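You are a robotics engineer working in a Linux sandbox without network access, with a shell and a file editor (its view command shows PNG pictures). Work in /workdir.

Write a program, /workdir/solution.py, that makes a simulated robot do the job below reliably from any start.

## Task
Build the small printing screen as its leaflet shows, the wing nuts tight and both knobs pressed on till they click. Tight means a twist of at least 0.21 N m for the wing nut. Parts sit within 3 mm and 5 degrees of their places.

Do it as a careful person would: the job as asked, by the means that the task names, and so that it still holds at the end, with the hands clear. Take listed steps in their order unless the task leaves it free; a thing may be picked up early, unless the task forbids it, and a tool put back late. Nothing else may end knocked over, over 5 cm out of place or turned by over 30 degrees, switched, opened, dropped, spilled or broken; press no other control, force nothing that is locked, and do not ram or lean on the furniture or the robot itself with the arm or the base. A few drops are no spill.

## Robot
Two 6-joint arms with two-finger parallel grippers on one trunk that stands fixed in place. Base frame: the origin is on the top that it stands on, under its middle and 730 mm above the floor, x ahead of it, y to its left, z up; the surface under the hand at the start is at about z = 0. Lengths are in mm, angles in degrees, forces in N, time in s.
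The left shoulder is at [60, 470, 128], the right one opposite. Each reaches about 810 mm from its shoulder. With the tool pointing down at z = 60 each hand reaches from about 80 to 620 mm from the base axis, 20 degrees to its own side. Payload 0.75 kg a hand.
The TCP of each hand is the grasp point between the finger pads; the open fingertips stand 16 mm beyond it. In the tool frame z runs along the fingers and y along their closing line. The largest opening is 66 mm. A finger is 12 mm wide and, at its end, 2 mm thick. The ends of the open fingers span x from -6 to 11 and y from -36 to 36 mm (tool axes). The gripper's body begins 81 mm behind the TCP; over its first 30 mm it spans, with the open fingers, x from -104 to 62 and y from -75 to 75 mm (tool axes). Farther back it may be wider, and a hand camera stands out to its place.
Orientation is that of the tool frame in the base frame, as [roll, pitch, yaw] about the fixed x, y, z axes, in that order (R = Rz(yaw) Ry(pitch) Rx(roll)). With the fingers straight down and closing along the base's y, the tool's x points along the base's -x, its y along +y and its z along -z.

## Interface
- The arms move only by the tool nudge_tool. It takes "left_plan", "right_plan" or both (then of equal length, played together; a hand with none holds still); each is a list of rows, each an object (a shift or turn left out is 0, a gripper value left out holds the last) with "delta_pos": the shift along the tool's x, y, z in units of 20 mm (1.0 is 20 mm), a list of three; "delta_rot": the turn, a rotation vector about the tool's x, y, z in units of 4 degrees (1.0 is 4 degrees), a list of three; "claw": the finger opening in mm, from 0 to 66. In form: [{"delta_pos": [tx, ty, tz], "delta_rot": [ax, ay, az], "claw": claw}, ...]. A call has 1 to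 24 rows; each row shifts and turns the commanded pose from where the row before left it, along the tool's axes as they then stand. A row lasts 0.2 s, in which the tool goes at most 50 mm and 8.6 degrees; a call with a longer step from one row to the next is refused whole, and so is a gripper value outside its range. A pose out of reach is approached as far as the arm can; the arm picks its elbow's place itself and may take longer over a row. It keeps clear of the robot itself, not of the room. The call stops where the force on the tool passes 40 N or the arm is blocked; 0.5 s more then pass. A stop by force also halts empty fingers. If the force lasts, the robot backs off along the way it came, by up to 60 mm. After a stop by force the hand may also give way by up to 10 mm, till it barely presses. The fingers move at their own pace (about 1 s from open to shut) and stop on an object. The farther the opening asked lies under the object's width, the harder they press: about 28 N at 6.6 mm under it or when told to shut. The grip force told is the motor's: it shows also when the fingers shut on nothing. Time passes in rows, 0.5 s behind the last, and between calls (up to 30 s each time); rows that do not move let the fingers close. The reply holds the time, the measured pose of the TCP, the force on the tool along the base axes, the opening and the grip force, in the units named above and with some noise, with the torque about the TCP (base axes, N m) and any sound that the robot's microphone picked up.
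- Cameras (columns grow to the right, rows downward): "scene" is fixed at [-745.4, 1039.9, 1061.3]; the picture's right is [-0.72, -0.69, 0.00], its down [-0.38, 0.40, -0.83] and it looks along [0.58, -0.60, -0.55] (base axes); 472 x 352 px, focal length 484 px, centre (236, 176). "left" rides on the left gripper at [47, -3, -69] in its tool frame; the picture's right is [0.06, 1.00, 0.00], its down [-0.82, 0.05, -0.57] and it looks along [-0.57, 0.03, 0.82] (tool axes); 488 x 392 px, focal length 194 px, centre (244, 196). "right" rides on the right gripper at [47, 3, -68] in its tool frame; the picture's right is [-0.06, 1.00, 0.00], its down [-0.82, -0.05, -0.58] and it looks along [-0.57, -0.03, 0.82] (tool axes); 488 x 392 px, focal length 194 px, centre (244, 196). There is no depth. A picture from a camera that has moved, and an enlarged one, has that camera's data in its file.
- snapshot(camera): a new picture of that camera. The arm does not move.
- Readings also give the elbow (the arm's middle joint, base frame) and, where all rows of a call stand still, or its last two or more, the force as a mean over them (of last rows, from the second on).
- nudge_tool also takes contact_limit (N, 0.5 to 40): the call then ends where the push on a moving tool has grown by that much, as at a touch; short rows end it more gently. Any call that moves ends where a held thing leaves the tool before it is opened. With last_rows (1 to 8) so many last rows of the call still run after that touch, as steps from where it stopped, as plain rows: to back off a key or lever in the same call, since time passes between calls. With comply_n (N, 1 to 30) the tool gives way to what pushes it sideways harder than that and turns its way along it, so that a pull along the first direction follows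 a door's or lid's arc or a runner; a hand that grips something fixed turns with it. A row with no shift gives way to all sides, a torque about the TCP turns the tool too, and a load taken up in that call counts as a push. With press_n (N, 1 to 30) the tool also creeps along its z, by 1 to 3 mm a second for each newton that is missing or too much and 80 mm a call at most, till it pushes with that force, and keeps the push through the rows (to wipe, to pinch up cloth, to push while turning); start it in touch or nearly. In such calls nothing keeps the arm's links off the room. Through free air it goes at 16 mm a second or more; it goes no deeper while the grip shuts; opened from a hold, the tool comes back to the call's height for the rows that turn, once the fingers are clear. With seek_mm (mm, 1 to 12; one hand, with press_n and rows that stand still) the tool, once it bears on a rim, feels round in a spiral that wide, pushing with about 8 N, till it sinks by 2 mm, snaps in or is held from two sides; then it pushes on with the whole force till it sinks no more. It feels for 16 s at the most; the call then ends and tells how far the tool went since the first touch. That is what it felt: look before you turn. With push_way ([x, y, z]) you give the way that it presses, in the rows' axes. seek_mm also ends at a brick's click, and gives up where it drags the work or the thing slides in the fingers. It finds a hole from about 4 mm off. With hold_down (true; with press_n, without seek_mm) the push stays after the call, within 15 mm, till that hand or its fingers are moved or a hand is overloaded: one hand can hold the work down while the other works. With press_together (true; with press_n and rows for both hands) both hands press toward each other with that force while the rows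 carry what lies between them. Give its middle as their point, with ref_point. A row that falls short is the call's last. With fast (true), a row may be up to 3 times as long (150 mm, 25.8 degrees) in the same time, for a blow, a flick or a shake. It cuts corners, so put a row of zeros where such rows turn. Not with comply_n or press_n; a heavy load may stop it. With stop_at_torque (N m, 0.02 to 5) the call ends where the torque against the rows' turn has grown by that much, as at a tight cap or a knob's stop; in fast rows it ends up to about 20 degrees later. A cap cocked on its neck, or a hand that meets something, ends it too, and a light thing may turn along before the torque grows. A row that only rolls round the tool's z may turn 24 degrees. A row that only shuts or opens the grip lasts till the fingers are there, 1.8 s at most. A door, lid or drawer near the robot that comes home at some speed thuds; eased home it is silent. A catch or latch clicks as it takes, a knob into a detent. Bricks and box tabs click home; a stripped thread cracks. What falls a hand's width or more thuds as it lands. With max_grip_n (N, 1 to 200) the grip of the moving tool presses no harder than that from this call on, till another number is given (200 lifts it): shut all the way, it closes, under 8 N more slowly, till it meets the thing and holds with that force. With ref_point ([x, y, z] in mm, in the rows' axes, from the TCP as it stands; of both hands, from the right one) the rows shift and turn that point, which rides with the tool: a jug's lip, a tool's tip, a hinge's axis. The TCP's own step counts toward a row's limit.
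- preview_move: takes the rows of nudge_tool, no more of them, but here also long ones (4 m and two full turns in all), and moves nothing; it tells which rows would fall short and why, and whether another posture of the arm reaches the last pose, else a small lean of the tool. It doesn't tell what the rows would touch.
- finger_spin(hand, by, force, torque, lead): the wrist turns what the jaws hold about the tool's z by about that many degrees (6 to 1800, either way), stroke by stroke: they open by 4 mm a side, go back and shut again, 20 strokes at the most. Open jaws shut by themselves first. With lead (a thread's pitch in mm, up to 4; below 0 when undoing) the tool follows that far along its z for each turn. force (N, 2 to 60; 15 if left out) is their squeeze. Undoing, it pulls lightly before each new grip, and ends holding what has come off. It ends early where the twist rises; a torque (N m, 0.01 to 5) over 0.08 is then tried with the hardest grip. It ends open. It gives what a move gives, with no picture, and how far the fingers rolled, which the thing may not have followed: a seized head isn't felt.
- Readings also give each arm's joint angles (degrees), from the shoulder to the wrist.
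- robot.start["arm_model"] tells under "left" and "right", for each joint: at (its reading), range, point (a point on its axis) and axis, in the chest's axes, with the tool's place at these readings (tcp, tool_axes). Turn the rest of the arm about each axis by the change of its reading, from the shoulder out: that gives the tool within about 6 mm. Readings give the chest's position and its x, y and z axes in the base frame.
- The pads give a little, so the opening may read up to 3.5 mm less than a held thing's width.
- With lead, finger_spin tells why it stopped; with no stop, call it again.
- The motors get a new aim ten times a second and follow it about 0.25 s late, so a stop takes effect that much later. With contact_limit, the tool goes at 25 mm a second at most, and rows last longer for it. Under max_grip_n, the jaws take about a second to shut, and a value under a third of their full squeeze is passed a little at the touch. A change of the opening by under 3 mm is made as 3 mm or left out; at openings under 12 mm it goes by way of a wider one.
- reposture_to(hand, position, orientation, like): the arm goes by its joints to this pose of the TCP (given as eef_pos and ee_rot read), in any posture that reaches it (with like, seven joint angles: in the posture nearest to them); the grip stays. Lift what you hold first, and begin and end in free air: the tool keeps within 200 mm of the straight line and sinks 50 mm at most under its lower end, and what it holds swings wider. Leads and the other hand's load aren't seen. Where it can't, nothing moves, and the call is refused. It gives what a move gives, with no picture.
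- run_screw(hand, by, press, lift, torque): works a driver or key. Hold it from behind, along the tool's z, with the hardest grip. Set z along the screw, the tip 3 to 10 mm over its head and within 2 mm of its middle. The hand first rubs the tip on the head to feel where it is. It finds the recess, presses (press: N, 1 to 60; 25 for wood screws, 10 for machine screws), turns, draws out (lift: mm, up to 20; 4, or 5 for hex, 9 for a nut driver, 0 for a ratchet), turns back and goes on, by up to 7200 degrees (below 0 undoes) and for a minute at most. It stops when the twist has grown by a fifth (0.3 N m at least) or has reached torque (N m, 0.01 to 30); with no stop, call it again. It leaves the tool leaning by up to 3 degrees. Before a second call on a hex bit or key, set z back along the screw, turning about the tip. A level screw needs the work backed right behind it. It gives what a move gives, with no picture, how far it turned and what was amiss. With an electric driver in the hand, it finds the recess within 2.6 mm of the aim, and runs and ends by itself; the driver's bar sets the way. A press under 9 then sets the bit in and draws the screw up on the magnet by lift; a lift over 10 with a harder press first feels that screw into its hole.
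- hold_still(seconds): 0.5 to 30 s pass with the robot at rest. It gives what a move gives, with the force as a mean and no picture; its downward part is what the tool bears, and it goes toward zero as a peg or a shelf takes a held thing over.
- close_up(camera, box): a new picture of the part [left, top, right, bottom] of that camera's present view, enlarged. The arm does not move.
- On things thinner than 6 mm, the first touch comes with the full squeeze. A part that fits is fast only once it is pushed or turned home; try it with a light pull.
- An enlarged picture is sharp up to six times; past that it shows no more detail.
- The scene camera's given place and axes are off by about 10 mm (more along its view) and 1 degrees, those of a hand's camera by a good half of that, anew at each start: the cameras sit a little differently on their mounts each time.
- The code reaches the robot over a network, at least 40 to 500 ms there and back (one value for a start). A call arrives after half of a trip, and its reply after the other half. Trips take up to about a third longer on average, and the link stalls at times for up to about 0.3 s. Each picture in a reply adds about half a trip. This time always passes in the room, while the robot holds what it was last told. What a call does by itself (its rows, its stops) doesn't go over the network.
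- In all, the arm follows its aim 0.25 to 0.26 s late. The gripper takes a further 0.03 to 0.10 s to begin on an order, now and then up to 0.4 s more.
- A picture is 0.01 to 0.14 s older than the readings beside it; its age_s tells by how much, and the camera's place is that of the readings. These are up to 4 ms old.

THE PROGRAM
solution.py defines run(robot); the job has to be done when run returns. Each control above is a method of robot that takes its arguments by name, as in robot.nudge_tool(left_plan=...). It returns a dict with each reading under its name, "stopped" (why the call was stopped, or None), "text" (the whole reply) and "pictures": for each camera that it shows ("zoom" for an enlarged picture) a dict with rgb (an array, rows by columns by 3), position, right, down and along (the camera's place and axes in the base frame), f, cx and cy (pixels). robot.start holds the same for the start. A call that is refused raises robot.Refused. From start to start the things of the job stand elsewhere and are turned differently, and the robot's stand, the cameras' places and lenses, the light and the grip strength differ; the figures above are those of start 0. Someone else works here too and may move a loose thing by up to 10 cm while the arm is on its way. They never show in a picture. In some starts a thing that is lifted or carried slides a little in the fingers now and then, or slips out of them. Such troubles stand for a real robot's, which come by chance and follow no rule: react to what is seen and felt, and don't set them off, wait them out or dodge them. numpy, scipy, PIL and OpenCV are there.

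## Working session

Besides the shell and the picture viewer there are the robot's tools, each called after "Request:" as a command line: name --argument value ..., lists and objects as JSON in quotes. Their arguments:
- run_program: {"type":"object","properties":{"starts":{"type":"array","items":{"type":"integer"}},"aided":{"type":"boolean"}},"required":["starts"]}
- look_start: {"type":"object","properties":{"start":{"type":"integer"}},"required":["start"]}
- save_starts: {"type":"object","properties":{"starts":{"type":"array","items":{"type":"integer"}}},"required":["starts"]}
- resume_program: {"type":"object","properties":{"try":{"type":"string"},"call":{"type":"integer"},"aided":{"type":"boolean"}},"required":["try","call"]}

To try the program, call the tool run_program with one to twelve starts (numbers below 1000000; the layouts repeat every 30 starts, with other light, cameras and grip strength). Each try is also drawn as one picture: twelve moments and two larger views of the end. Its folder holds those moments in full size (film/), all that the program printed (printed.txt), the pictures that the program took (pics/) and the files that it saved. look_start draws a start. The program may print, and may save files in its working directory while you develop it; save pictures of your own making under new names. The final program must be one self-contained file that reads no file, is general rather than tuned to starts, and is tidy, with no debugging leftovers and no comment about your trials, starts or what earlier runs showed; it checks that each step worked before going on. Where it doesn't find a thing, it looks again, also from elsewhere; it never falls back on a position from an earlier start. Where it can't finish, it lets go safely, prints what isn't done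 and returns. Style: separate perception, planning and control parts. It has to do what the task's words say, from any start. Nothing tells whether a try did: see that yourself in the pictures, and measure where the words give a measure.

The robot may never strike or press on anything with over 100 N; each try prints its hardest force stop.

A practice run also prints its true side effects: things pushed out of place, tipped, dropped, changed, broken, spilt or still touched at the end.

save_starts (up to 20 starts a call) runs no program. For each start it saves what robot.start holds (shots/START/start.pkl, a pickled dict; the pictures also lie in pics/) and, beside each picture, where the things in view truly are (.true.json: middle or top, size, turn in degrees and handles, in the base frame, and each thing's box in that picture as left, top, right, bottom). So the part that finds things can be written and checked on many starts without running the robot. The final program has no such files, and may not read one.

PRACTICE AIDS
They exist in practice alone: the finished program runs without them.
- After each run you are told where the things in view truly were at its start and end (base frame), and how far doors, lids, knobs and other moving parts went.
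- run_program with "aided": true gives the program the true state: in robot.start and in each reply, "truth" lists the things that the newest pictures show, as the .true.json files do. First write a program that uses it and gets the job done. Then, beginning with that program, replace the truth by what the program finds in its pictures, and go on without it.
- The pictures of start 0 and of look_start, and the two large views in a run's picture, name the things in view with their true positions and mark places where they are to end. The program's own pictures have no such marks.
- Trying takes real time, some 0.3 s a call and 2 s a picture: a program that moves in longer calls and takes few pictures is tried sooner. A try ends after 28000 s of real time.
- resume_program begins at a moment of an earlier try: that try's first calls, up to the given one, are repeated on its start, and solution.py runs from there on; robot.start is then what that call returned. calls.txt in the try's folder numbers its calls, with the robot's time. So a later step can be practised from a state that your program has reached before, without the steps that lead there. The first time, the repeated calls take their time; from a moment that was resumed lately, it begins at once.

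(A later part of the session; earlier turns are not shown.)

```bash
cd /workdir; cat src/e_detect.py src/e_map.py src/e_stock.py src/f_paths.py
```

```text
# ======================================================================================
# Perception: finding the parts
# ======================================================================================

STENCIL = Model([Line(flat(rectangle(102, 72), PANEL_TOP))])


def mask_picture(picture, mask):
    """A picture that shows only this mask."""
    data = {"rgb": np.dstack([mask.astype(np.uint8) * 200] * 3), "f": picture.f,
            "cx": picture.centre[0], "cy": picture.centre[1]}
    return Picture(data, picture.camera, picture.blockers)


def stencil_mask(picture):
    """The largest blue patch, with its holes filled."""
    r, g, b = np.moveaxis(cv2.GaussianBlur(picture.rgb, (0, 0), 1).astype(float), 2, 0)
    blue = ((b - r) / (b + r + 10) > 0.23) & (b > 0.95 * g) & (b > 50)
    outlines, _ = cv2.findContours(blue.astype(np.uint8), cv2.RETR_EXTERNAL, cv2.CHAIN_APPROX_NONE)
    mask = np.zeros(blue.shape, np.uint8)
    if outlines:
        cv2.drawContours(mask, [max(outlines, key=cv2.contourArea)], -1, 1, -1)
    return mask


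def pixels_of(mask):
    return np.argwhere(mask)[:, ::-1] + 0.5


def footprint(picture, mask, z):
    """Middle, length, width and heading of the smallest rectangle round a mask laid at height z."""
    X = picture.on_plane(pixels_of(mask), z)[:, :2].astype(np.float32)
    middle, (a, b), angle = cv2.minAreaRect(X)
    return np.array(middle), max(a, b), min(a, b), angle + 90 * (b > a)


def find_panel(picture, guess=None, model=PANEL):
    """The panel's pose from its blue stencil and the print on it, or None."""
    mask, spread = stencil_mask(picture), (4, 4, 4, 30, 30, 20) if model is PANEL else (1, 1, 4, 30, 30, 2)
    if mask.sum() < 400:
        return None
    middle, _, _, angle = footprint(picture, mask, PANEL_TOP)
    starts = [flat_pose(*middle, angle), flat_pose(*middle, angle + 90)] + ([] if guess is None else [guess])
    rough = [fit_model([mask_picture(picture, mask)], STENCIL, T, spread, (40, 25, 12, 6, 3)) for T in starts]
    rough = max(rough, key=lambda fit: fit.quality * fit.count).pose
    fits = [fit_model([picture], model, rough @ pose(rot_z(turn)), spread, (5, 3, 2, 1, 1)) for turn in (0, 180)]
    best = max(fits, key=lambda fit: fit.quality)
    return best if best.quality > (0.6 if model is PANEL else 0.5) and best.count > 100 else None
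# ======================================================================================
# Perception: the table seen from above
# ======================================================================================

CELL = 2.0
GRID = np.stack(np.meshgrid(np.arange(-40, 760, CELL), np.arange(-820, 760, CELL), indexing="ij"), -1)


def cells_of(X):
    """Row and column of the map's cells under these points."""
    cells = np.round((np.asarray(X)[..., :2] - GRID[0, 0]) / CELL).astype(int)
    return tuple(np.moveaxis(np.clip(cells, 0, np.array(GRID.shape[:2]) - 1), -1, 0))


def cells_under(T, half_x, half_y):
    mask = np.zeros(GRID.shape[:2], np.uint8)
    corners = (apply(T, flat(rectangle(half_x, half_y), 0))[:, :2] - GRID[0, 0]) / CELL
    return cv2.fillConvexPoly(mask, np.round(corners[:, ::-1]).astype(np.int32), 1) > 0


def distances(mask):
    """How far (mm) each cell is from the mask."""
    return CELL * np.minimum(cv2.distanceTransform((~mask).astype(np.uint8), cv2.DIST_L2, 5), 1e3)


def grown(mask, margin):
    return distances(mask) <= margin


def opened(mask, width):
    """The parts of a mask that are at least this wide."""
    return grown(distances(~mask) > width / 2, width / 2)


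def filled(mask):
    outlines, _ = cv2.findContours(mask.astype(np.uint8), cv2.RETR_EXTERNAL, cv2.CHAIN_APPROX_NONE)
    return cv2.drawContours(np.zeros(mask.shape, np.uint8), outlines, -1, 1, -1) > 0


def tints(picture):
    """Redness, blueness and brightness (all as logarithms) of each pixel; NaN where a finger is."""
    light = np.log(cv2.GaussianBlur(picture.rgb.astype(np.float32), (0, 0), 0.7) + 4)
    tint = np.dstack([light[..., 0] - light[..., 1], light[..., 2] - light[..., 1], light[..., 1]])
    coarse = np.ones(picture.size[::-1] // 4)
    rays = np.c_[(4 * pixels_of(coarse) - picture.centre) / picture.f, np.ones(coarse.size)]
    hidden = picture.hidden(apply(picture.camera, 150 * rays)).reshape(coarse.shape).astype(np.uint8)
    tint[cv2.resize(cv2.dilate(hidden, np.ones((3, 3))), tuple(picture.size)) > 0] = np.nan
    return tint


def table_tint(pictures):
    """The table's redness and blueness: the commonest in these pictures."""
    values = np.concatenate([tints(picture)[::3, ::3, :2].reshape(-1, 2) for picture in pictures])
    middle = np.nanmedian(values, axis=0)
    for _ in range(4):
        middle = values[np.linalg.norm(values - middle, axis=1) < 0.06].mean(0)
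    return middle


def is_wood(red, blue):
    return (red - blue > 0.2) & (red > 0.09) & (red + blue > -0.2)


class TableMap:
    """Tints, less the table's own, of the plane at height z as most of the pictures show it."""

    def __init__(self, pictures, z=7.0):
        X = np.dstack([GRID, np.full(GRID.shape[:2], z)])
        layers = []
        for picture in pictures:
            tint = tints(picture)
            tint[..., :2] -= picture.table_tint
            bare = np.linalg.norm(tint[..., :2], axis=2) < 0.07
            tint[..., 2] -= np.median(tint[..., 2][bare]) if bare.any() else np.nanmedian(tint[..., 2])
            uv = picture.project(X).astype(np.float32) - 0.5
            layer = cv2.remap(tint, uv[..., 0], uv[..., 1], cv2.INTER_LINEAR, borderValue=(np.nan,) * 3)
            layer[unit(picture.camera[:3, 3] - X)[..., 2] < 0.5] = np.nan
            layers.append(layer)
        layers = np.array(layers)
        wooden = is_wood(layers[..., 0], layers[..., 1]).sum(0)
        layers.sort(axis=0)
        count = np.isfinite(layers).sum(0, keepdims=True)
        middle = sum(np.take_along_axis(layers, np.maximum(k, 0), 0)[0] for k in ((count - 1) // 2, count // 2)) / 2
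        self.seen = count[0, ..., 0] > 0
        self.red, self.blue, self.light = np.moveaxis(np.nan_to_num(middle), 2, 0)
        self.wood = is_wood(self.red, self.blue)
        self.solid_wood = wooden > 0.82 * count[0, ..., 0]
        self.bare = self.seen & (np.hypot(self.red, self.blue) < 0.1)

    def board(self):
        """The cells of the washers' rest: wood that is much wider than a bar."""
        wide = opened(filled(self.wood), 84)
        return grown(wide, 24) & filled(self.wood)

    def strips(self, known):
        """Pose and length of each straight wooden strip outside the known cells."""
        found, wood = [], self.solid_wood & ~known
        for _ in range(8):
            labels, stats = cv2.connectedComponentsWithStats(opened(wood, 12).astype(np.uint8))[1:3]
            if len(stats) < 2 or stats[1:, -1].max() * CELL ** 2 < 1800:
                break
            X = GRID[labels == 1 + stats[1:, -1].argmax()]
            angles = np.radians(np.arange(0, 180, 1.5))
            across = X @ [-np.sin(angles), np.cos(angles)]
            lines = [(np.convolve(np.bincount(((a - a.min()) / CELL).astype(int)), np.hanning(19), "same"), a)
                     for a in across.T]
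            k = int(np.argmax([votes.max() for votes, _ in lines]))
            votes, a = lines[k]
            T = flat_pose(*X[np.abs(a - a.min() - CELL * (votes.argmax() + 0.5)) < 16].mean(0), np.degrees(angles[k]))
            steps = np.arange(-270, 271, CELL)
            axis = sum((self.wood & ~known)[cells_of(apply(T, np.c_[steps, 0 * steps + y, steps]))] for y in (-6, 0, 6))
            ends = np.r_[steps[0], steps[np.convolve(axis, np.ones(3), "same") < 3], steps[-1]]
            low, high = ends[ends <= 0].max(), ends[ends >= 0].min()
            found.append((T @ shift(x=(low + high) / 2), high - low - 2 * CELL))
            wood = wood & ~cells_under(found[-1][0], (high - low) / 2 + 6, 21)
        return found

    def spots(self, known):
        """Place and brightness of the grey or black spots outside the known cells, the clearest first."""
        def above_surroundings(values, scale):
            coded = np.clip(128 + values * scale, 0, 255).astype(np.uint8)
            return values - (cv2.medianBlur(coded, 35) - 128.0) / scale
        light = above_surroundings(self.light, 80)
        grey = np.minimum(above_surroundings(self.blue, 400), self.blue + 0.12 * cv2.blur(self.wood * 1.0, (25, 25)))
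        mark = np.clip(grey / 0.08 - 0.25, 0, 1) * (self.red > -0.1)
        mark = np.minimum(mark + np.clip(-light / 0.2 - 1.7, 0, 1) * ~grown(self.wood, 10), 1) * (self.seen & ~known)
        strength = cv2.GaussianBlur(mark, (0, 0), 4) - cv2.GaussianBlur(mark, (0, 0), 12)
        peaks = (strength == cv2.dilate(strength, np.ones((13, 13)))) & (strength > 0.25)
        shade = cv2.GaussianBlur(mark * light, (0, 0), 4) / (cv2.GaussianBlur(mark, (0, 0), 4) + 1e-6)
        return [(GRID[peaks][k], shade[peaks][k]) for k in np.argsort(-strength[peaks])]
# ======================================================================================
# Perception: telling the parts apart and taking stock
# ======================================================================================


def best_fit(pictures, model, starts, spread, search, blockers=()):
    """Tries all starts roughly and goes on with the few best."""
    def merit(fit):
        return fit.quality * min(1.0, fit.count / 60)
    rough = [(fit_model(pictures, model, T, spread, search[:-2], T, blockers), T) for T in starts]
    rough = sorted(rough, key=lambda tried: -merit(tried[0]))[:3]
    return max((fit_model(pictures, model, fit.pose, spread, search[-3:], T, blockers) for fit, T in rough), key=merit)


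def bar_from_strip(pictures, T, length):
    """The bar that a wooden strip on the map is, or None."""
    pictures = sorted(pictures, key=lambda p: norm(p.camera[:3, 3] - T[:3, 3]) + 1e3 * ~p.shows(T[None, :3, 3], 20)[0])[:3]
    fits = []
    for kind in BARS:
        spare = kind.size[0] - length
        if -45 < spare < 110:
            play = max(abs(spare) / 2, 8)
            starts = [T @ shift(x=way * play) @ stance for way in (-1, 0, 1) for stance in kind.stances]
            fit = best_fit(pictures, kind.model, starts, (0.5, 0.5, 4, 8, 8, 1), (7, 5, 3, 2, 1.5))
            upside_down = 0.04 * (tilt_of(fit.pose) > 20)
            fits.append((fit.quality - upside_down - 0.002 * abs(spare), kind, fit.pose))
    quality, kind, T = max(fits, key=lambda fit: fit[0], default=(0, None, None))
    return Part(kind, T) if quality > 0.33 else None


def small_part_at(picture, p, floor, likely, blockers=()):
    """The small part that an enlarged picture shows near p, or None; the likely kind is tried first."""
    fits = []
    for kind in sorted(SMALL_PARTS, key=lambda kind: kind is not likely):
        if fits and fits[0][0].quality > 0.7:
            break
        starts = []
        for stance in kind.stances:
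            round_about = kind is not NUT and abs(stance[2, 2]) > 0.5
            period = 1 if round_about else 180 if abs(stance[2, 2]) > 0.5 else 360
            starts += [flat_pose(p[0], p[1], yaw, floor) @ stance for yaw in range(0, period, 30)]
        fits.append((best_fit([picture], kind.model, starts, (3, 3, 30, 10, 10, 2), (7, 5, 3, 1.5, 0.8, 0.4), blockers), kind))
    note('fits', *[f'{kind.name} {fit.quality:.2f}' for fit, kind in fits])
    fit, kind = max(fits, key=lambda found: found[0].quality + 0.05 * (found[1] is likely))
    return Part(kind, fit.pose) if fit.quality > 0.55 else None


def cells_of_part(part, margin):
    foot, half_x, half_y, _ = part.blocks()[0]
    return cells_under(foot, half_x + margin, half_y + margin)


def large_patches(mask, area):
    labels, stats = cv2.connectedComponentsWithStats(mask.astype(np.uint8))[1:3]
    return mask & (stats[labels, -1] * CELL ** 2 > area)


def rough_part(scene, p, shade):
    """A small part as far as the map tells: dark ones are knobs, those on the rest are washers."""
    floor = scene.floor_under(p)
    kind = KNOB if shade < -0.42 else WASHER if floor == RAIL_TOP else NUT
    return Part(kind, shift(p[0], p[1], floor), seen=False)


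def find_panel_again(scene, pictures):
    """Follows the panel where it has been moved."""
    model = scene.assembly()[0]
    fits = [find_panel(picture, scene.panel, model) for picture in sorted(pictures, key=lambda p: -stencil_mask(p).sum())[:3]]
    best = max((fit for fit in fits if fit), key=lambda fit: fit.quality, default=None)
    note('panel again', [fit and round(fit.quality, 2) for fit in fits], best and pose_error(best.pose, scene.panel))
    scene.move_panel(levelled(best.pose if best else scene.panel, 0))


def survey_table(scene, room, pictures):
    """Fills in the scene and the room's limits from pictures of the whole table."""
    find_panel_again(scene, pictures)
    table = TableMap(pictures)
    panel, board = cells_under(scene.panel, 136, 106), table.board()
    if board.any():
        middle, (a, b), angle = cv2.minAreaRect(GRID[board].astype(np.float32))
        scene.rest = flat_pose(*middle, angle + 90 * (b > a))
    bulky = opened(table.seen & ~table.bare & ~table.wood & ~panel & ~board, 44)
    frame = [cells_of_part(bar, 10) for bar in scene.mounted() if bar.kind in BARS]
    strips = table.strips(np.any([grown(bulky, 6), grown(board, 4)] + frame, axis=0))
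    bars = [bar_from_strip(pictures, T, length) for T, length in strips]
    scene.parts = scene.mounted() + [bar for bar in bars if bar]
    known = panel | grown(board, 4)
    for bar in scene.parts:
        known |= cells_of_part(bar, 12)
    fixed = bulky | large_patches(grown(opened(table.seen & ~table.bare & ~known, 8), 3), 2600)
    room.take_limits(fixed)
    scene.elbow_room = distances(fixed | board | ~table.seen)
    scene.parts += [rough_part(scene, p, shade) for p, shade in table.spots(known & ~board | grown(fixed, 8))
                    if room.on_table(p)]
# ======================================================================================
# Planning: reach and ways
# ======================================================================================

TIP = np.array([(0.0, 0.0, FINGERTIP)])


def eased(count):
    """Shares of a way, one for each row, with shorter steps at both ends."""
    steps = np.r_[0.5, np.ones(count - 1), 0.35, 0.15] if count > 1 else np.array([0.6, 0.3, 0.1])
    return np.cumsum(steps) / steps.sum()


def swing_path(side, q0, q1, step=40.0):
    """Joint angles on a way by the joints, raised where the fingertips would dip under both ends."""
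    probe = [forward(side, q) for q in np.linspace(q0, q1, 9)]
    moves = np.abs([pose_error(b, a) for a, b in zip(probe, probe[1:])])
    count = 8 * max(np.linalg.norm(moves[:, :3], axis=1).max() / step, np.linalg.norm(moves[:, 3:], axis=1).max() / 7.3)
    path = []
    for t in eased(int(count) + 1):
        q = q0 + t * (q1 - q0)
        T = forward(side, q)
        dip = probe[0][2, 3] + t * (probe[-1][2, 3] - probe[0][2, 3]) - T[2, 3]
        q[1] -= np.degrees(max(dip, 0) / max(radius_of(side, T[:3, 3]), 150))
        path.append(q)
    return path


class Room:
    """What hands and arms must keep off: the table, the robot's trunk, the leaflet and the side wall."""

    HAND = np.array([(x, y, z) for x in (-104, 62) for y in (-75, 75) for z in (-81, -112)]
                    + [(95, y, z) for y in (-25, 25) for z in (-80, -125)], float)

    def __init__(self):
        self.wall = -575.0
        self.leaflet = (-220.0, 280.0, 550.0)
        self.clutter = np.zeros(GRID.shape[:2], bool)
        self.joint_offsets = {side: np.zeros(6) for side in SHOULDER}

    def take_limits(self, fixed):
        """Reads the places of the wall, the leaflet and other people's things from the map of fixed things."""
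        x, y = GRID[:, 0, 0], GRID[0, :, 1]
        self.clutter = grown(fixed & (y > 300), 10)
        walled = (fixed[(x > 250) & (x < 550)].mean(0) > 0.5) & (y < -500)
        self.wall = y[walled].max() + 4 if walled.any() else y[0]
        labels = cv2.connectedComponents(opened(fixed, 20).astype(np.uint8))[1]
        ahead = labels[x > 560][:, np.abs(y) < 300]
        if ahead.any():
            X = GRID[labels == np.bincount(ahead[ahead > 0]).argmax()]
            foot = X[X[:, 0] < X[:, 0].min() + 70]
            self.leaflet = (foot[:, 1].min(), foot[:, 1].max(), X[:, 0].min())

    def on_table(self, p):
        """Whether a point lies on the part of the table that the arms work on."""
        return p[0] > 40 and self.wall + 8 < p[1] < 560 and min(radius_of(side, p) for side in SHOULDER) < 690

    def over_clutter(self, X):
        return bool(self.clutter[cells_of(X[X[:, 2] < 165])].any())

    def clearance(self, side, q, load=TIP):
        """How far the arm and its load (points in the tool's frame) stay from all that."""
        T, points, _ = chain(side, q)
        hand, load = apply(T, self.HAND), apply(T, load)
        shoulder_back = SHOULDER[side] + rot_z(q[0]) @ rot_y(q[1]) @ (-25, 0, 320)

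        def from_trunk(X):
            return np.hypot(X[:, 0] + 94, np.maximum(np.abs(X[:, 1]) - 183, 0)).min() - 94
        X = np.vstack([hand, load, points[3] + (40, 0, 0)])
        right, left, front = self.leaflet
        leaflet = np.max([X[:, 1] - left - 10, right - 10 - X[:, 1], front + 0.5 * X[:, 2] - X[:, 0], X[:, 2] - 290], axis=0)
        return min(hand[:, 2].min() - 4, leaflet.min(),
                   from_trunk(np.linspace(points[2], points[3], 12)) - 126,
                   from_trunk(apply(T, [(-60, 0, -173), (18, 0, -119)])) - 90,
                   hand[:, 1].min() - self.wall - 8, points[3, 1] - self.wall - 60,
                   shoulder_back[1] - self.wall - 15, load[:, 1].min() - self.wall, from_trunk(load),
                   np.linalg.norm(load[:, :2] - SHOULDER[side][:2], axis=1).min() - 85)

    def posture(self, side, tool, margin=7.0):
        """The joint angles for a pose that the arm can take freely, else None."""
        q = solve_joints(side, tool)
        free = q is not None and within_limits(q - self.joint_offsets[side], margin) and self.clearance(side, q) > margin
        return q if free else None

    def reachable(self, side, tool, margin=7.0):
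        return self.posture(side, tool, margin) is not None

    def route(self, side, q0, q1, load, step):
        """Joint angles on the clearest of a few ways, straight by the joints or by a folded posture; else None."""
        folded = solve_joints(side, from_shoulder(side, 35, 340, 200))
        first, second = (np.r_[folded[:5], q[5]] for q in (q0, q1))
        offsets, ways = self.joint_offsets[side], []
        needed = min(0, *(self.clearance(side, q + offsets, load) for q in (q0, q1))) - 5
        for stops in ([q0, q1], [q0, first, second, q1]):
            path = [q for a, b in zip(stops, stops[1:]) for q in swing_path(side, a, b, step)]
            if min(self.clearance(side, q + offsets, load) for q in path) > needed:
                ways.append((sum(self.over_clutter(apply(forward(side, q + offsets), load)) for q in path), path))
                if ways[-1][0] == 0:
                    break
        return min(ways, key=lambda way: way[0])[1] if ways else None


def from_shoulder(side, azimuth, radius, z, turn=0.0, lean=0.0):
    """A tool pose by its bearing (toward the other arm) and distance from the shoulder."""
    azimuth *= -1 if side == "left" else 1
    p = SHOULDER[side] * (1, 1, 0) + rot_z(azimuth) @ (radius, 0, z)
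    return tool_pose(p, azimuth + turn, lean)


def bearing(side, p):
    return heading(np.asarray(p)[:2] - SHOULDER[side][:2])


def radius_of(side, p):
    return norm(np.asarray(p)[:2] - SHOULDER[side][:2])


def panel_views(room, side, centre, count=9):
    """Tool poses that show the panel from postures as unlike as may be."""
    options = []
    for turn, lean, bank, distance in itertools.product(range(-150, 151, 50), (-35, -15, 0, 20), (-22, 0, 22), (150, 230)):
        outward = bearing(side, centre)
        R = rot_z(outward) @ rot_y(lean) @ rot_x(bank) @ tool_pose((0, 0, 0), turn)[:3, :3]
        T = pose(R, centre - R @ (47 - 0.13 * (distance + 69), 0, distance))
        if T[2, 3] > 115 and room.reachable(side, T, 12) and apply(T, Room.HAND)[:, 2].min() > 150:
            options.append((solve_joints(side, T), T, distance))
    if not options:
        return []
    scale = np.array([10, 20, 25, 30, 25, 90])
    chosen = [min(options, key=lambda o: abs(o[0][5]) + abs(o[0][3]) + abs(o[0][4] - 65) - o[2])]
    while len(chosen) < min(count, len(options)):
        chosen.append(max(options, key=lambda o: min(norm((o[0] - c[0]) / scale) for c in chosen)))
    tour = [chosen.pop(0)]
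    while chosen:
        tour.append(chosen.pop(int(np.argmin([np.abs(c[0] - tour[-1][0]).sum() for c in chosen]))))
    return [T for _, T, _ in tour]
```

```bash
cd /workdir; cat src/g_grips.py src/g_plan.py
```

```text
# ======================================================================================
# Planning: how to take a part
# ======================================================================================

CARRY_HEIGHT = 62.0
LEANS = (0, 12, -12, 22, -22, 32, -32, 40)
PAD_OUTLINE = np.array([(-15.6, 0, -24.7), (-1.2, 0, 15.3), (8.6, 0, 15.6), (16.2, 0, -24.4)])
HAND_SKIN = np.array([(x, y, z) for x in np.linspace(-104, 62, 8) for y in np.linspace(-75, 75, 7) for z in (-81, -112)]
                     + [(x, y, z) for x, z in ((65, -70), (88, -78)) for y in (-22, 0, 22)], float)


@functools.lru_cache(maxsize=64)
def finger_skin(opening):
    """Points on the fingers' inner and outer edges, the tips' first."""
    points = []
    for back in (0, 6, 12, 18, 26, 36, 50):
        for x in (-1.2 - 0.36 * back, PAD_MIDDLE, 8.6 + 0.19 * back):
            points += [(x, way * (opening / 2 + y), FINGERTIP - back) for way in (1, -1) for y in (0, 1.6 + 0.47 * back)]
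    return np.array(points)


def fingertips(opening):
    return finger_skin(opening)[:12]


def pinch(point, yaw, lean, low):
    """The tool's pose with its lowest corner at height `low` and the point midway across the pads."""
    outline = apply(tool_pose((0, 0, 0), 0, lean), PAD_OUTLINE)
    k = outline[:, 2].argmin()
    height = outline[k, 2] + max(point[2] - low, 2.0)
    across = [np.interp(height, edge[:, 2], edge[:, 0]) for edge in (outline[k:], outline[k::-1])]
    return tool_pose((point[0], point[1], low) - rot_z(yaw) @ (np.mean(across), 0, outline[k, 2]), yaw, lean)


def turned_about(point, R):
    return pose(R, point - R @ point)


class Grip:
    """A way to take a part: the part's pose in the tool's frame, its width there, and the opening before.

    A grip that is `only_to_shift` is not good enough for mounting; with `touch` the tips go down to the floor.
    """

    def __init__(self, held, width, cost, only_to_shift=False, touch=False):
        self.held, self.width, self.opening, self.cost = held, width, width + 12, cost
        self.only_to_shift, self.touch = only_to_shift, touch

    def tool_for(self, T):
        return T @ inverse(self.held)


def squared(kind, held):
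    """A part's pose in the tool's frame once the pads have centred it and, if it has flats, squared it up."""
    middle = apply(held, kind.middle)
    if kind in BARS:
        face = max((held[:3, 1], held[:3, 2]), key=lambda axis: abs(axis[1]))
        held = turned_about(middle, rot_of(np.degrees(np.cross(face * np.sign(face[1]), (0, 1, 0))))) @ held
    return shift(y=-middle[1]) @ held


def bar_grips(T, floor):
    width, grips = 28 if abs(T[2, 2]) > 0.7 else 20, []
    for flip, offset in itertools.product((0, 180), (0, 20, -20, 40, -40, 60, -60)):
        point = apply(T, (offset, 0, 10))
        low = max(point[2] - 6.5, floor + 3.5)
        for lean in LEANS:
            tool = pinch(point, yaw_of(T) + flip, lean, low)
            grips.append(Grip(inverse(tool) @ T, width, 0.4 * abs(lean) + 0.008 * offset ** 2, abs(offset) > 40))
        for bank in (-24, -14, 14, 24):
            tool = turned_about(point, rot_of(bank * T[:3, 0])) @ pinch(point, yaw_of(T) + flip, 0, low)
            tool = shift(z=low - 2 - apply(tool, fingertips(width + 15))[:, 2].min()) @ tool
            grips.append(Grip(inverse(tool) @ T, width + 3, 40 + abs(bank) + 0.008 * offset ** 2, True))
    return grips


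def nut_grips(T, floor):
    """By the tips of its wings; upright, also with the nut on the wrist's axis, so that it can be turned."""
    tips, upright, grips = apply(T, WING_TIPS), tilt_of(T) < 20, []
    point = np.r_[tips.mean(0)[:2], tips[:, 2].min()]
    low = max(point[2] - (9.5 if upright else 6), floor - 0.5)
    for flip, lean in itertools.product((90, -90), LEANS):
        spins = upright and lean == 0
        tool = pinch(point, yaw_of(T) + flip, lean, low) @ shift(x=2.5 * spins)
        grips.append(Grip(inverse(tool) @ T, 33, 0.3 * abs(lean), not spins, low < floor))
    return grips


def round_grips(T, point, low, width, yaws, touch=False):
    return [Grip(inverse(pinch(point, yaw, lean, low)) @ T, width, 0.4 * abs(lean), touch=touch)
            for yaw, lean in itertools.product(yaws, LEANS)]


def grips_of(part, floor, rest=None):
    """All the ways to take a part as it rests now; a washer on a rail is taken across the rail."""
    kind, T, all_round = part.kind, part.pose, range(0, 360, 30)
    if kind in BARS:
        return bar_grips(T, floor)
    if kind is NUT:
        return nut_grips(T, floor)
    if kind is KNOB:
        head = apply(T, (0, 0, 23))
        yaws = all_round if abs(T[2, 2]) > 0.8 else heading(T[:3, 2]) + np.array([0, 180])
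        return round_grips(T, head, max(head[2] - 9, floor + 2), 28, yaws)
    if floor == RAIL_TOP and T[2, 3] > RAIL_TOP - 4:
        return round_grips(T, part.middle, T[2, 3] - 2.5, 22, yaw_of(rest) + np.array([0, 180]))
    return round_grips(T, part.middle, T[2, 3] - 0.5, 22, all_round, True)


def strain(room, side, tool, rise=CARRY_HEIGHT):
    """How awkward it is to come down to a pose from `rise` above it; infinite where that can't be done."""
    q = room.posture(side, tool, 3)
    if q is None or not room.reachable(side, shift(z=rise) @ tool, 3):
        return np.inf
    return 0.2 * max(60 - q[2], 0) + 0.03 * abs(q[5]) + 0.03 * abs(q[3]) + 0.3 * max(30 - q[4], 0)


def crowding(room, tool, opening, blocks):
    """A cost for fingers or hand that come near other things; infinite where they would touch."""
    hand = apply(tool, HAND_SKIN)
    gap = min(gap_to_blocks(apply(tool, finger_skin(opening)), blocks), gap_to_blocks(hand[hand[:, 2] < 70], blocks) - 3)
    return np.inf if gap < 1 else 2.0 * max(7 - gap, 0) + 25 * room.over_clutter(hand)


def viewing_pose(room, side, p, height):
    """The cost and the tool's pose for the easiest look down on a point with the hand's camera."""
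    options = []
    for turn, lean in itertools.product((0, 45, -45, 90, -90, 135, -135, 180), (0, 15, -15, 30, 42)):
        tool = tool_pose(p, bearing(side, p) + turn, lean)
        tool = tool @ shift(-12, 0, (height - p[2]) / tool[2, 2])
        options.append((strain(room, side, tool, 15) + 0.3 * abs(lean) + 0.02 * abs(turn), tool))
    return min(options, key=lambda option: option[0])
# ======================================================================================
# Planning: which arm brings which part where
# ======================================================================================

SPOTS = np.array(list(itertools.product(range(170, 540, 20), range(-470, 480, 20))), float)
STATIONS = list(itertools.product(range(290, 380, 10), range(-80, 81, 20), range(0, 360, 10)))
UP = np.array([0.0, 0.0, 1.0])


def other(side):
    return "left" if side == "right" else "right"


def turns_of(kind):
    """The turns about the upright axis that leave a part as good as it was."""
    return [pose(rot_z(yaw)) for yaw in range(0, 360, 180 if kind in BARS else 30)]


def with_up(up):
    """An orientation in which this direction of a part points upward."""
    axis = np.cross(up, UP)
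    return rot_of(np.degrees(np.arccos(np.clip(up[2], -1, 1))) * (unit(axis) if norm(axis) > 1e-6 else np.eye(3)[0]))


def settled_poses(part, turn_over):
    """(cost, pose when let go, pose at rest) for setting a part down as it lay, or a quarter turn nearer upright."""
    kind, now = part.kind, part.pose[2, :3]
    if part.upright or not turn_over:
        T = kind.resting(with_up(UP if part.upright else now))
        return [(0.0, T, T)]
    poses = []
    for target in [UP] if now[2] > -0.7 else [np.array([0.0, way, 0.0]) for way in (1, -1)]:
        toward = unit(np.cross(target, now))
        for tilt in np.linspace(0, kind.topple if target is UP else 35, 4):
            poses.append((0.7 * tilt, kind.resting(with_up(rot_of(tilt * toward) @ target)), kind.resting(with_up(target))))
    return poses


class Transfer:
    """One arm takes a part with a grip and lets it go at a goal: a seat, or a spot where it comes to rest."""

    def __init__(self, side, part, grip, cost, goal, seat=None, at_rest=None):
        self.side, self.part, self.grip, self.cost = side, part, grip, cost
        self.goal, self.seat, self.at_rest = goal, seat, at_rest


def cheapest(options):
    return min((option for option in options if option), key=lambda option: option.cost, default=None)


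class Planner:
    def __init__(self, scene, room):
        self.scene, self.room = scene, room
        self.failed_poses, self.spin_cache = [], {}

    def effort(self, side, tool, opening, blocks):
        """The cost of bringing the open fingers to a pose."""
        cost = strain(self.room, side, tool)
        return cost if cost == np.inf else cost + crowding(self.room, tool, opening, blocks)

    def usable_grips(self, side, part, ignoring=None):
        """The grips that this arm can take, with their costs, the cheapest first."""
        scene, usable = self.scene, []
        blocks = scene.blocks([part, ignoring])
        floor = min(scene.floor_under(part.middle, [part, ignoring]), part.kind.model.lowest(part.pose) + 4)
        blocks = [block for block in blocks if block[3] > floor + 1]
        for grip in grips_of(part, floor, scene.rest):
            tool = grip.tool_for(part.pose)
            failures = sum(norm(pose_error(tool, failed)) < 9 for failed in self.failed_poses)
            usable.append((grip.cost + 15 * failures + self.effort(side, tool, grip.opening, blocks), grip))
        return sorted((pair for pair in usable if pair[0] < np.inf), key=lambda pair: pair[0])

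    def can_spin(self, side, p):
        """Whether this arm can turn its upright hand all round over a point."""
        key = (side, round(p[0] / 4), round(p[1] / 4))
        if key not in self.spin_cache:
            self.spin_cache[key] = all(
                self.room.reachable(side, tool_pose((4 * key[1], 4 * key[2], z), bearing(side, p) + turn), 4)
                for z in (43, 90) for turn in (0, -75, 75, -150, 150))
        return self.spin_cache[key]

    def seat_effort(self, side, kind, grip, goal, blocks):
        tool = grip.tool_for(goal)
        if grip.only_to_shift or kind is NUT and not self.can_spin(side, goal[:3, 3]):
            return np.inf
        q = solve_joints(side, tool)
        room_to_turn = 0.2 * abs(q[5] + 125) if kind is NUT and q is not None else 0
        return self.effort(side, shift(z=4) @ tool, grip.opening, blocks) + room_to_turn

    def to_seat(self, side, part, grips):
        """The cheapest way for this arm to bring a part straight to an open seat, or None."""
        scene, kind, best = self.scene, part.kind, None
        blocks = [block for block in scene.blocks([part]) if block[3] > kind.seats[0][2, 3] + 1]
        for (grip_cost, grip), seat, turn in itertools.product(grips, scene.open_seats(kind), turns_of(kind)):
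            if best and grip_cost >= best.cost:
                break
            goal = scene.seat_pose(kind, seat) @ turn
            cost = grip_cost + self.seat_effort(side, kind, grip, goal, blocks)
            if cost < (best.cost if best else np.inf):
                best = Transfer(side, part, grip, cost, goal, seat)
        return best

    def mounting_grips(self, side, kind, panel, seats):
        """The grips of an upright part with which this arm can reach one of these seats, the cheapest first."""
        grips, known = [], {}
        for grip in grips_of(Part(kind, np.eye(4)), 0.0):
            key = round(grip.held[0, 2], 2)
            if kind not in (WASHER, KNOB) or key not in known:
                known[key] = min((self.seat_effort(side, kind, grip, panel @ kind.seats[seat] @ turn, [])
                                  for seat in seats for turn in turns_of(kind)), default=np.inf)
            grips.append((grip.cost + known[key], grip))
        return sorted((pair for pair in grips if pair[0] < np.inf), key=lambda pair: pair[0])

    def free_places(self, part, spots, reserved):
        """For each spot with room for the part: its place on the floor there, and the yaws that fit."""
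        scene = self.scene
        taken = np.zeros(GRID.shape[:2], bool) if reserved is None else reserved.copy()
        for foot, half_x, half_y, _ in scene.blocks([part]):
            taken |= cells_under(foot, half_x, half_y)
        space = np.minimum(scene.elbow_room, distances(taken))
        on_panel = cells_under(*panel_block(scene.panel)[:3])
        inside, outside = distances(~on_panel), distances(on_panel)
        half = part.kind.size[0] / 2 - 12 if part.kind in BARS else 0.0
        for spot in spots:
            floor = PANEL_TOP * on_panel[cells_of(spot)]
            yaws = []
            for yaw in range(0, 360, 15 if part.kind in BARS else 30):
                axis = spot + np.linspace(-half, half, 13)[:, None] * rot_z(yaw)[:2, 0]
                level = inside[cells_of(axis[4:9])].min() > 20 if floor else outside[cells_of(axis)].min() > 24
                if level and space[cells_of(axis)].min() > (24 if part.kind in BARS else 36):
                    yaws.append(yaw)
            if yaws:
                yield spot, floor, yaws

    def to_spot(self, side, part, grips, spots, turn_over=False, onward=None, reserved=None, enough=6):
        """The cheapest way to set a part down at one of the first few spots that will do, or None.

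        `onward` tells the cost of going on from a pose at rest.
        """
        blocks, poses = self.scene.blocks([part]), settled_poses(part, turn_over)
        grips, best = distinct(grips, part), None
        for spot, floor, yaws in itertools.islice(self.free_places(part, spots, reserved), 80 if grips else 0):
            before = best
            for yaw, (pose_cost, let_go, at_rest) in itertools.product(yaws, poses):
                place = flat_pose(*spot, yaw, floor)
                for grip_cost, grip in grips:
                    limit = (best.cost if best else np.inf) - pose_cost - grip_cost
                    if limit <= 0:
                        break
                    cost = self.effort(side, grip.tool_for(place @ let_go), grip.opening, blocks)
                    if cost < limit:
                        cost += onward(place @ at_rest) if onward else 0
                        if cost < limit:
                            best = Transfer(side, part, grip, pose_cost + grip_cost + cost, place @ let_go, None, place @ at_rest)
                        break
            enough -= bool(before or best)
            if enough <= 0:
                break
        return best

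    def handy_spots(self, side, part, near=0.15):
        """Spots well within this arm's reach, the easiest and nearest first."""
        sweet = from_shoulder(side, 32, 370, 0)[:2, 3]
        cost = np.linalg.norm(SPOTS - sweet, axis=1) + near * np.linalg.norm(SPOTS - part.middle[:2], axis=1)
        return SPOTS[np.argsort(cost)]

    def shared_spots(self, giver):
        """Spots that both arms may reach, the easiest first; the one who takes over needs the straighter hand."""
        radii = [np.linalg.norm(SPOTS - SHOULDER[side][:2], axis=1) for side in (giver, other(giver))]
        cost = np.maximum(radii[0] - 20, radii[1]) + 2 * np.maximum(250 - SPOTS[:, 0], 0)
        return SPOTS[np.argsort(cost)][np.sort(cost) < 680]

    def onward_to_seat(self, side, part):
        """A function that tells what it costs this arm to mount a part like this one from a pose."""
        scene, kind = self.scene, part.kind
        grips, blocks = self.mounting_grips(side, kind, scene.panel, scene.open_seats(kind)), scene.blocks([part])

        def onward(T):
            costs = (cost + self.effort(side, grip.tool_for(T), grip.opening, blocks) for cost, grip in grips)
            return min(itertools.islice((cost for cost in costs if cost < np.inf), 4), default=np.inf)
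        return onward if grips else None

    def turning_over(self, side, part, grips):
        """The way to stand a part up, else to lay it where it can be stood up."""
        def onward(T):
            laid = Part(part.kind, T)
            self.scene.parts.remove(part)
            way = self.to_spot(side, laid, self.usable_grips(side, laid), [laid.middle[:2]], True)
            self.scene.parts.append(part)
            return 60 + way.cost if way else np.inf
        spots = self.handy_spots(side, part)
        return (self.to_spot(side, part, grips, spots, True)
                or self.to_spot(side, part, grips, spots, False, onward, enough=1))

    def next_transfer(self, kind):
        """The next move that brings a loose part of this kind nearer to an open seat, or None."""
        options = [(side, part, self.usable_grips(side, part))
                   for part in self.scene.loose(kind) if part.seen_closely for side in SHOULDER]
        options = sorted((option for option in options if option[2]), key=lambda option: option[2][0][0])
        upright = [option for option in options if option[1].upright]
        best = cheapest(self.to_seat(*option) for option in upright)
        for same_arm, (side, part, grips) in itertools.product((True, False), upright):
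            onward = None if best else self.onward_to_seat(side if same_arm else other(side), part)
            if onward:
                spots = self.handy_spots(side, part) if same_arm else self.shared_spots(side)
                best = self.to_spot(side, part, grips, spots, False, onward)
        for side, part, grips in options:
            if not best and not part.upright:
                best = self.turning_over(side, part, grips)
        for side, part, grips in upright:
            if not best and (grips[0][0] > 25 or grips[0][1].only_to_shift):
                best = self.to_spot(side, part, grips, self.handy_spots(side, part))
        return best

    def clearing(self, part, reserved):
        """The way to put a part down outside the reserved cells, or None."""
        ways = []
        for side in SHOULDER:
            grips, spots = self.usable_grips(side, part), self.handy_spots(side, part)
            ways.append(self.to_spot(side, part, grips, spots, True, reserved=reserved)
                        or self.to_spot(side, part, grips, spots, reserved=reserved))
        return cheapest(ways)

    def in_the_way(self, kind, seat):
        """The loose parts that lie on a seat."""
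        blocks = Part(kind, self.scene.seat_pose(kind, seat)).blocks()[:1]
        return [part for part in self.scene.loose() if gap_to_blocks(part.outline(), blocks) < -1]

    def steadying_pose(self, side, panel, stud_place, blocks=()):
        """Where this arm's shut fingers can press on the frame, well clear of a hand that turns on that stud."""
        points = [(x, y) for x in (-75, -25, 25, 75) for y in (86, -86)] + [(x, y) for x in (116, -116) for y in (43, -43)]
        options = []
        for p, turn, lean in itertools.product(apply(panel, flat(points, FRAME_TOP)), (0, 35, -35), (12, 28)):
            tool = pinch(p, bearing(side, p) + turn, lean, FRAME_TOP)
            body = apply(tool, np.vstack([Room.HAND, (0, 0, -HAND)]))
            apart = np.linalg.norm(body[:, :2] - stud_place[:2], axis=1).min()
            own_side = (body[-1, 1] - stud_place[1]) * np.sign(SHOULDER[side][1])
            if apart > 155 and own_side > 130 and norm(p[:2] - stud_place[:2]) > 150:
                cost = self.effort(side, shift(z=8) @ tool, 0, blocks) + 0.2 * max(230 - apart, 0) + 0.2 * lean
                options.append((cost, tool))
        cost, tool = min(options, key=lambda option: option[0], default=(np.inf, None))
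        return tool if cost < np.inf else None

    def pressing_pose(self, knob):
        """The arm and the pose that can best press a knob down with the shut fingertips."""
        top, options = apply(knob.pose, (0, 0, KNOB.size[2])), []
        for side, turn, lean in itertools.product(SHOULDER, (0, 45, -45), (0, 12, -12, 25)):
            tool = pinch(top, bearing(side, top) + turn, lean, top[2])
            options.append((strain(self.room, side, tool) + abs(lean), side, tool))
        return min(options, key=lambda option: option[0])[1:]

    def turning_arm(self, panel, seat, spare=0.0):
        """The arm that can turn a nut on this seat while the other one holds the frame, or None."""
        p = (panel @ NUT.seats[seat])[:3, 3]
        for side in sorted(SHOULDER, key=lambda side: radius_of(side, p)):
            if all(self.can_spin(side, p[:2] + spare * step) for step in rectangle(0.7, 0.7)):
                if spare or self.steadying_pose(other(side), panel, p) is not None:
                    return side
        return None

    def workable(self, panel, kinds):
        """Whether all that is left to do for these kinds can be done with the panel at this pose."""
        scene = self.scene
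        if NUT in kinds and not all(self.turning_arm(panel, seat) for seat in scene.unfinished_seats(NUT)):
            return False
        return all(any(self.mounting_grips(side, kind, panel, [seat]) for side in SHOULDER)
                   for kind in kinds if kind is not NUT for seat in scene.unfinished_seats(kind))

    def panel_shift(self):
        """The way to pull the panel by a bar to a workable place: the pull, the parts in the way, the cells swept."""
        scene, options = self.scene, []
        outlines = [(part, part.outline()) for part in scene.loose()]
        edge = flat([(x, y) for x in np.linspace(-130, 130, 9) for y in np.linspace(-100, 100, 7)], 0)
        for x, y, yaw in STATIONS:
            goal = flat_pose(x, y, yaw)
            turn = abs(wrap(yaw - yaw_of(scene.panel)))
            if turn <= 90 and all(self.turning_arm(goal, seat, 14) for seat in scene.unfinished_seats(NUT)):
                way = [blend(scene.panel, goal, t) for t in np.linspace(0.1, 1, 10)]
                if min(scene.elbow_room[cells_of(apply(T, edge))].min() for T in way[2:]) > 6:
                    blocks = [panel_block(T) for T in way]
                    hit = [part for part, outline in outlines if gap_to_blocks(outline, blocks) < 5]
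                    cost = 60 * len(hit) + 0.2 * norm(goal[:2, 3] - scene.panel[:2, 3]) + 0.3 * turn + 0.2 * abs(y)
                    options.append((cost, way, hit))
        handles = [(cost, side, bar, grip) for side in SHOULDER for bar in scene.mounted() if bar.kind in BARS
                   for cost, grip in self.usable_grips(side, bar) if not grip.only_to_shift]
        handles.sort(key=lambda handle: handle[0])
        for _, way, hit in sorted(options, key=lambda option: option[0])[:40]:
            moves = [T @ inverse(scene.panel) for T in way]
            pulls = (Transfer(side, bar, grip, cost, way[-1]) for cost, side, bar, grip in handles
                     if all(strain(self.room, side, move @ grip.tool_for(bar.pose)) < np.inf for move in moves[::-3]))
            pull = next(pulls, None)
            if pull and self.workable(way[-1], LEAFLET_ORDER):
                swept = np.any([cells_under(T, 130, 100) for T in [scene.panel] + way], axis=0)
                return pull, hit, swept
        return None


def distinct(grips, part):
    """The best few grips; of those that differ only by the turn about a round part, the cheapest."""
    if part.kind in (WASHER, KNOB) and part.upright:
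        grips = list({round(grip.held[0, 2], 1): (cost, grip) for cost, grip in grips[::-1]}.values())
    return sorted(grips, key=lambda pair: pair[0])[:24]
```

```bash
cd /workdir; sed -n 95,193p src/b_models.py; cat dev/n.sh dev/jl.py; ls runs | tail -5; ls runs/035_start0 | head -80 | tr '\n' ' '
```

```text
            other = owner != k
            drawn = np.array([piece.planes is None for piece in self.pieces])[owner]
            hidden |= other & solid.hides(eye, X, -0.1)
            hidden |= other & ~drawn & (solid.faces_touched(X) == 1)
        return hidden


def circle(radius, z, x=0.0, y=0.0, sides=32):
    a = np.radians(np.arange(sides) * 360 / sides)
    return np.c_[x + radius * np.cos(a), y + radius * np.sin(a), np.full(sides, z)]


def turned(profile, x=0.0, y=0.0, sides=32, **style):
    """A body of revolution from (radius, height) pairs."""
    return Solid(np.vstack([circle(r, z, x, y, sides) for r, z in profile]), **style)


def box(half_x, half_y, low, high, rounding=0.0, x=0.0, y=0.0, **style):
    r = rounding
    corners = itertools.product((x + r - half_x, x + half_x - r), (y + r - half_y, y + half_y - r),
                                (low + r, high - r))
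    return Solid(list(corners), rounding, **style)


def flat(points, z):
    return np.c_[np.array(points, float), np.full(len(points), z)]


def rectangle(half_x, half_y):
    return np.array([(half_x, half_y), (-half_x, half_y), (-half_x, -half_y), (half_x, -half_y)], float)


STUDS = rectangle(116, 86)
PANEL_TOP, PRINT_TOP, STUD_TOP = 2.0, 1.2, 30.2
BAR_HEIGHT, PEG_HEIGHT, WASHER_HEIGHT = 20.0, 12.0, 2.5
LEAVES = [[(3.3, -42.2), (30.3, -37.1), (43.5, -17.7), (19.2, -21.5)],
          [(3.3, -19.2), (25.8, -14.3), (36.9, 5.1), (16.2, 1.2)],
          [(3.4, 3.5), (21.2, 8.4), (30.3, 27.9), (13.3, 24.2)],
          [(3.3, 26.2), (16.5, 31.2), (23.6, 50.7), (10.5, 47.0)]]
NUT_WING = [(5.1, 1.3), (10.8, 3), (16.5, 11.3), (16.3, 15), (15.4, 17.1), (13.7, 18), (10.5, 17.9), (9.3, 17.2), (5, 7.5)]
WING_TIPS = np.array([(16.5, 0, 13), (-16.5, 0, 13)])


def stud(x=0.0, y=0.0, base=0.0):
    """A stud, with heights counted from `base` above the table."""
    return turned([(3, PANEL_TOP - base), (3, STUD_TOP - 1.7 - base), (2, STUD_TOP - base)], x, y, 24, crease=0.3)


def peg(foot):
    return turned([(4, foot), (4, foot + PEG_HEIGHT - 1), (3, foot + PEG_HEIGHT)], sides=24, crease=0.3)


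def panel_model():
    leaves = [Line(flat(np.array(leaf) * (mirror, 1), PRINT_TOP)) for leaf in LEAVES for mirror in (1, -1)]
    outlines = [Line(flat(rectangle(130, 100), PANEL_TOP), weight=0.4), Line(flat(rectangle(102, 72), PANEL_TOP - 0.1))]
    return Model(outlines + leaves + [stud(x, y) for x, y in STUDS])


def bar_model(half, low, *extras):
    """A bar whose lapped ends keep the ten millimetres above `low`."""
    pieces = [box(half - 28.9, 14, 0, BAR_HEIGHT, 0.5, crease=0.4), *extras]
    for way in (1, -1):
        pieces += [box(14.45, 14, low, low + 10, 0.5, way * (half - 14.45), crease=0.4),
                   Line(circle(3.8, low + 10, way * (half - 14)), weight=3),
                   Line(circle(3.8, low, way * (half - 14)), (0, 0, -1), 3)]
    return Model(pieces)


def washer_model():
    return Model([turned([(11, 0), (11, WASHER_HEIGHT)], sides=48, crease=0.6), Line(circle(3.35, WASHER_HEIGHT))])


def nut_model():
    wings = [Solid([(mirror * x, y, z) for x, z in NUT_WING for y in (-1.3, 1.3)], crease=0.2) for mirror in (1, -1)]
    return Model([turned([(7, 0), (7, 8)], crease=0.5), Line(circle(3.1, 0), (0, 0, -1), 0.5),
                  Line(circle(3.1, 8), weight=0.5)] + wings)


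def knob_model():
    return Model([turned([(8.9, 0), (8.9, 17.2)], crease=0), turned([(10.7, 19.5), (10.7, 26.7)], rounding=3.3, crease=0)])


PANEL = panel_model()
FINGERTIP, PAD_MIDDLE = 15.5, 3.5
FINGER_OUTLINE = np.array([(12.95, 12.7, -8), (8.43, 1.56, 16.05), (8.61, -0.06, 15.46),
                           (-1.23, -0.15, 15.25), (-9.65, 2.23, -8)])
FINGER = Model([Solid([(8.5, 1.6, 16), (8.6, 0, 15.5), (-1.2, -0.1, 15.3), (-1.2, 1.6, 16),
                       (22.5, 36, -58), (22.5, 7, -58), (-28, 7.3, -58), (-28, 36, -58)]),
                Solid([(x, y, z) for x, z in ((20, -33), (29, -46), (33, -60), (33, -75), (-28, -75), (-28, -58))
                       for y in (7, 36)])])


def finger_outlines(gap):
    return Model([Line((FINGER_OUTLINE + (0, gap / 2, 0)) * (1, side, 1), (1, 0, -1), closed=False)
                  for side in (1, -1)])


def finger_blockers(tool, gap):
    return [(FINGER, tool @ np.diag([1.0, side, 1, 1]) @ shift(y=gap / 2), 0.7) for side in (1, -1)]
#!/bin/bash
# notes of a run with the number of the last call
awk '/^[0-9]/{n=$1} /^#/{$1=""; print n $0} /^(Trace|  File|[A-Za-z]*Error)/{print}' /workdir/runs/$1*/replies.txt | sed 's/  */ /g; s/\[ /[/g; s/ \]/]/g; s/\.\([] ]\)/\1/g' | awk -v a=${2:-0} -v b=${3:-99999} '$1+0>=a && $1+0<=b || $1+0==0' | cut -c1-${4:-260}
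from dv import *
def joint_log(folder):
    L=pickle.load(open(glob.glob(f'/workdir/runs/{folder}*')[0]+'/calls.pkl','rb')); cmd={}; out=[]; last={}
    for k,(name,kw,r) in enumerate(L):
        if name=='reposture_to':
            s=kw['hand']; cmd[s]=pose(Rotation.from_euler('xyz',kw['orientation'],degrees=True).as_matrix(),kw['position'])
        elif name=='nudge_tool':
            s='left' if 'left_plan' in kw else 'right'
            if s not in cmd: continue
            for row in kw[s+'_plan']: cmd[s]=cmd[s]@pose(rot_of(4*np.array(row.get('delta_rot',[0,0,0]))),20*np.array(row.get('delta_pos',[0,0,0])))
        else: continue
        a=object.__new__(Arm); a.side=s; a.take(r)
        if r['stopped']: cmd[s]=a.read
        aim=solve_joints(s,cmd[s])
        if aim is None: continue
        mid,half=a.slack(a.q)
        if s in last: out.append(dict(k=k+1,side=s,q=a.q,aim=aim,mid=mid,half=half,dq=a.q-last[s][0],da=aim-last[s][1],rows=len(kw.get(s+'_plan',[])),gap=a.gap,F=r[s+'_contact_force'],z=a.read[2,3],stopped=r['stopped']))
        last[s]=(a.q,aim)
    return out
if __name__=='__main__':
    for o in joint_log(sys.argv[1]):
        if int(sys.argv[2])<=o['k']<=int(sys.argv[3]): print(o['k'],o['side'][0],o['rows'],'da',o['da'],'dq',o['dq'],'lead',o['aim']-o['q']-o['mid'])
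    print(o['half'])
031_start0
032_start0
033_start0
034_start0
035_start0
calls.pkl calls.txt ck_0146_longbar.bin ck_0239_longbar.bin ck_0277_longbar.bin ck_0321_shortbar.bin ck_0598_shortbar.bin ck_0651_shortbar.bin ck_0676_shortbar.bin ck_0838_shortbar.bin ck_0933_washer.bin ck_0937_washer.bin ck_0940_washer.bin ck_0943_washer.bin ck_0946_washer.bin ck_0971_washer.bin ck_0993_washer.bin ck_1036_washer.bin ck_1194_washer.bin ck_1197_washer.bin ck_1200_washer.bin ck_1208_washer.bin ck_1215_washer.bin ck_1218_washer.bin ck_1221_washer.bin ck_1224_washer.bin ck_1299_washer.bin ck_1305_washer.bin ck_1308_washer.bin ck_1315_washer.bin ck_1322_washer.bin ck_1325_washer.bin ck_1328_washer.bin ck_1331_washer.bin ck_1334_washer.bin ck_1411_washer.bin ck_1414_washer.bin ck_1417_washer.bin ck_1424_washer.bin ck_1431_washer.bin ck_1434_washer.bin ck_1437_washer.bin ck_1440_washer.bin ck_1516_washer.bin ck_1519_washer.bin ck_1522_washer.bin ck_1530_washer.bin ck_1537_washer.bin ck_1540_washer.bin ck_1543_washer.bin ck_1546_washer.bin ck_1621_washer.bin ck_1626_washer.bin ck_1629_washer.bin ck_1637_washer.bin ck_1644_washer.bin ck_1647_washer.bin ck_1650_washer.bin ck_1653_washer.bin ck_1656_washer.bin ck_1733_washer.bin ck_1736_washer.bin ck_1739_washer.bin ck_1747_washer.bin ck_1754_washer.bin ck_1757_washer.bin ck_1760_washer.bin ck_1763_washer.bin ck_1839_washer.bin ck_1842_washer.bin film film.png k_0154_check.jpg k_0154_check.pkl k_0245_check.jpg k_0245_check.pkl k_0256_hold.jpg k_0256_hold.pkl k_0256_panel.jpg k_0256_panel.pkl 
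```

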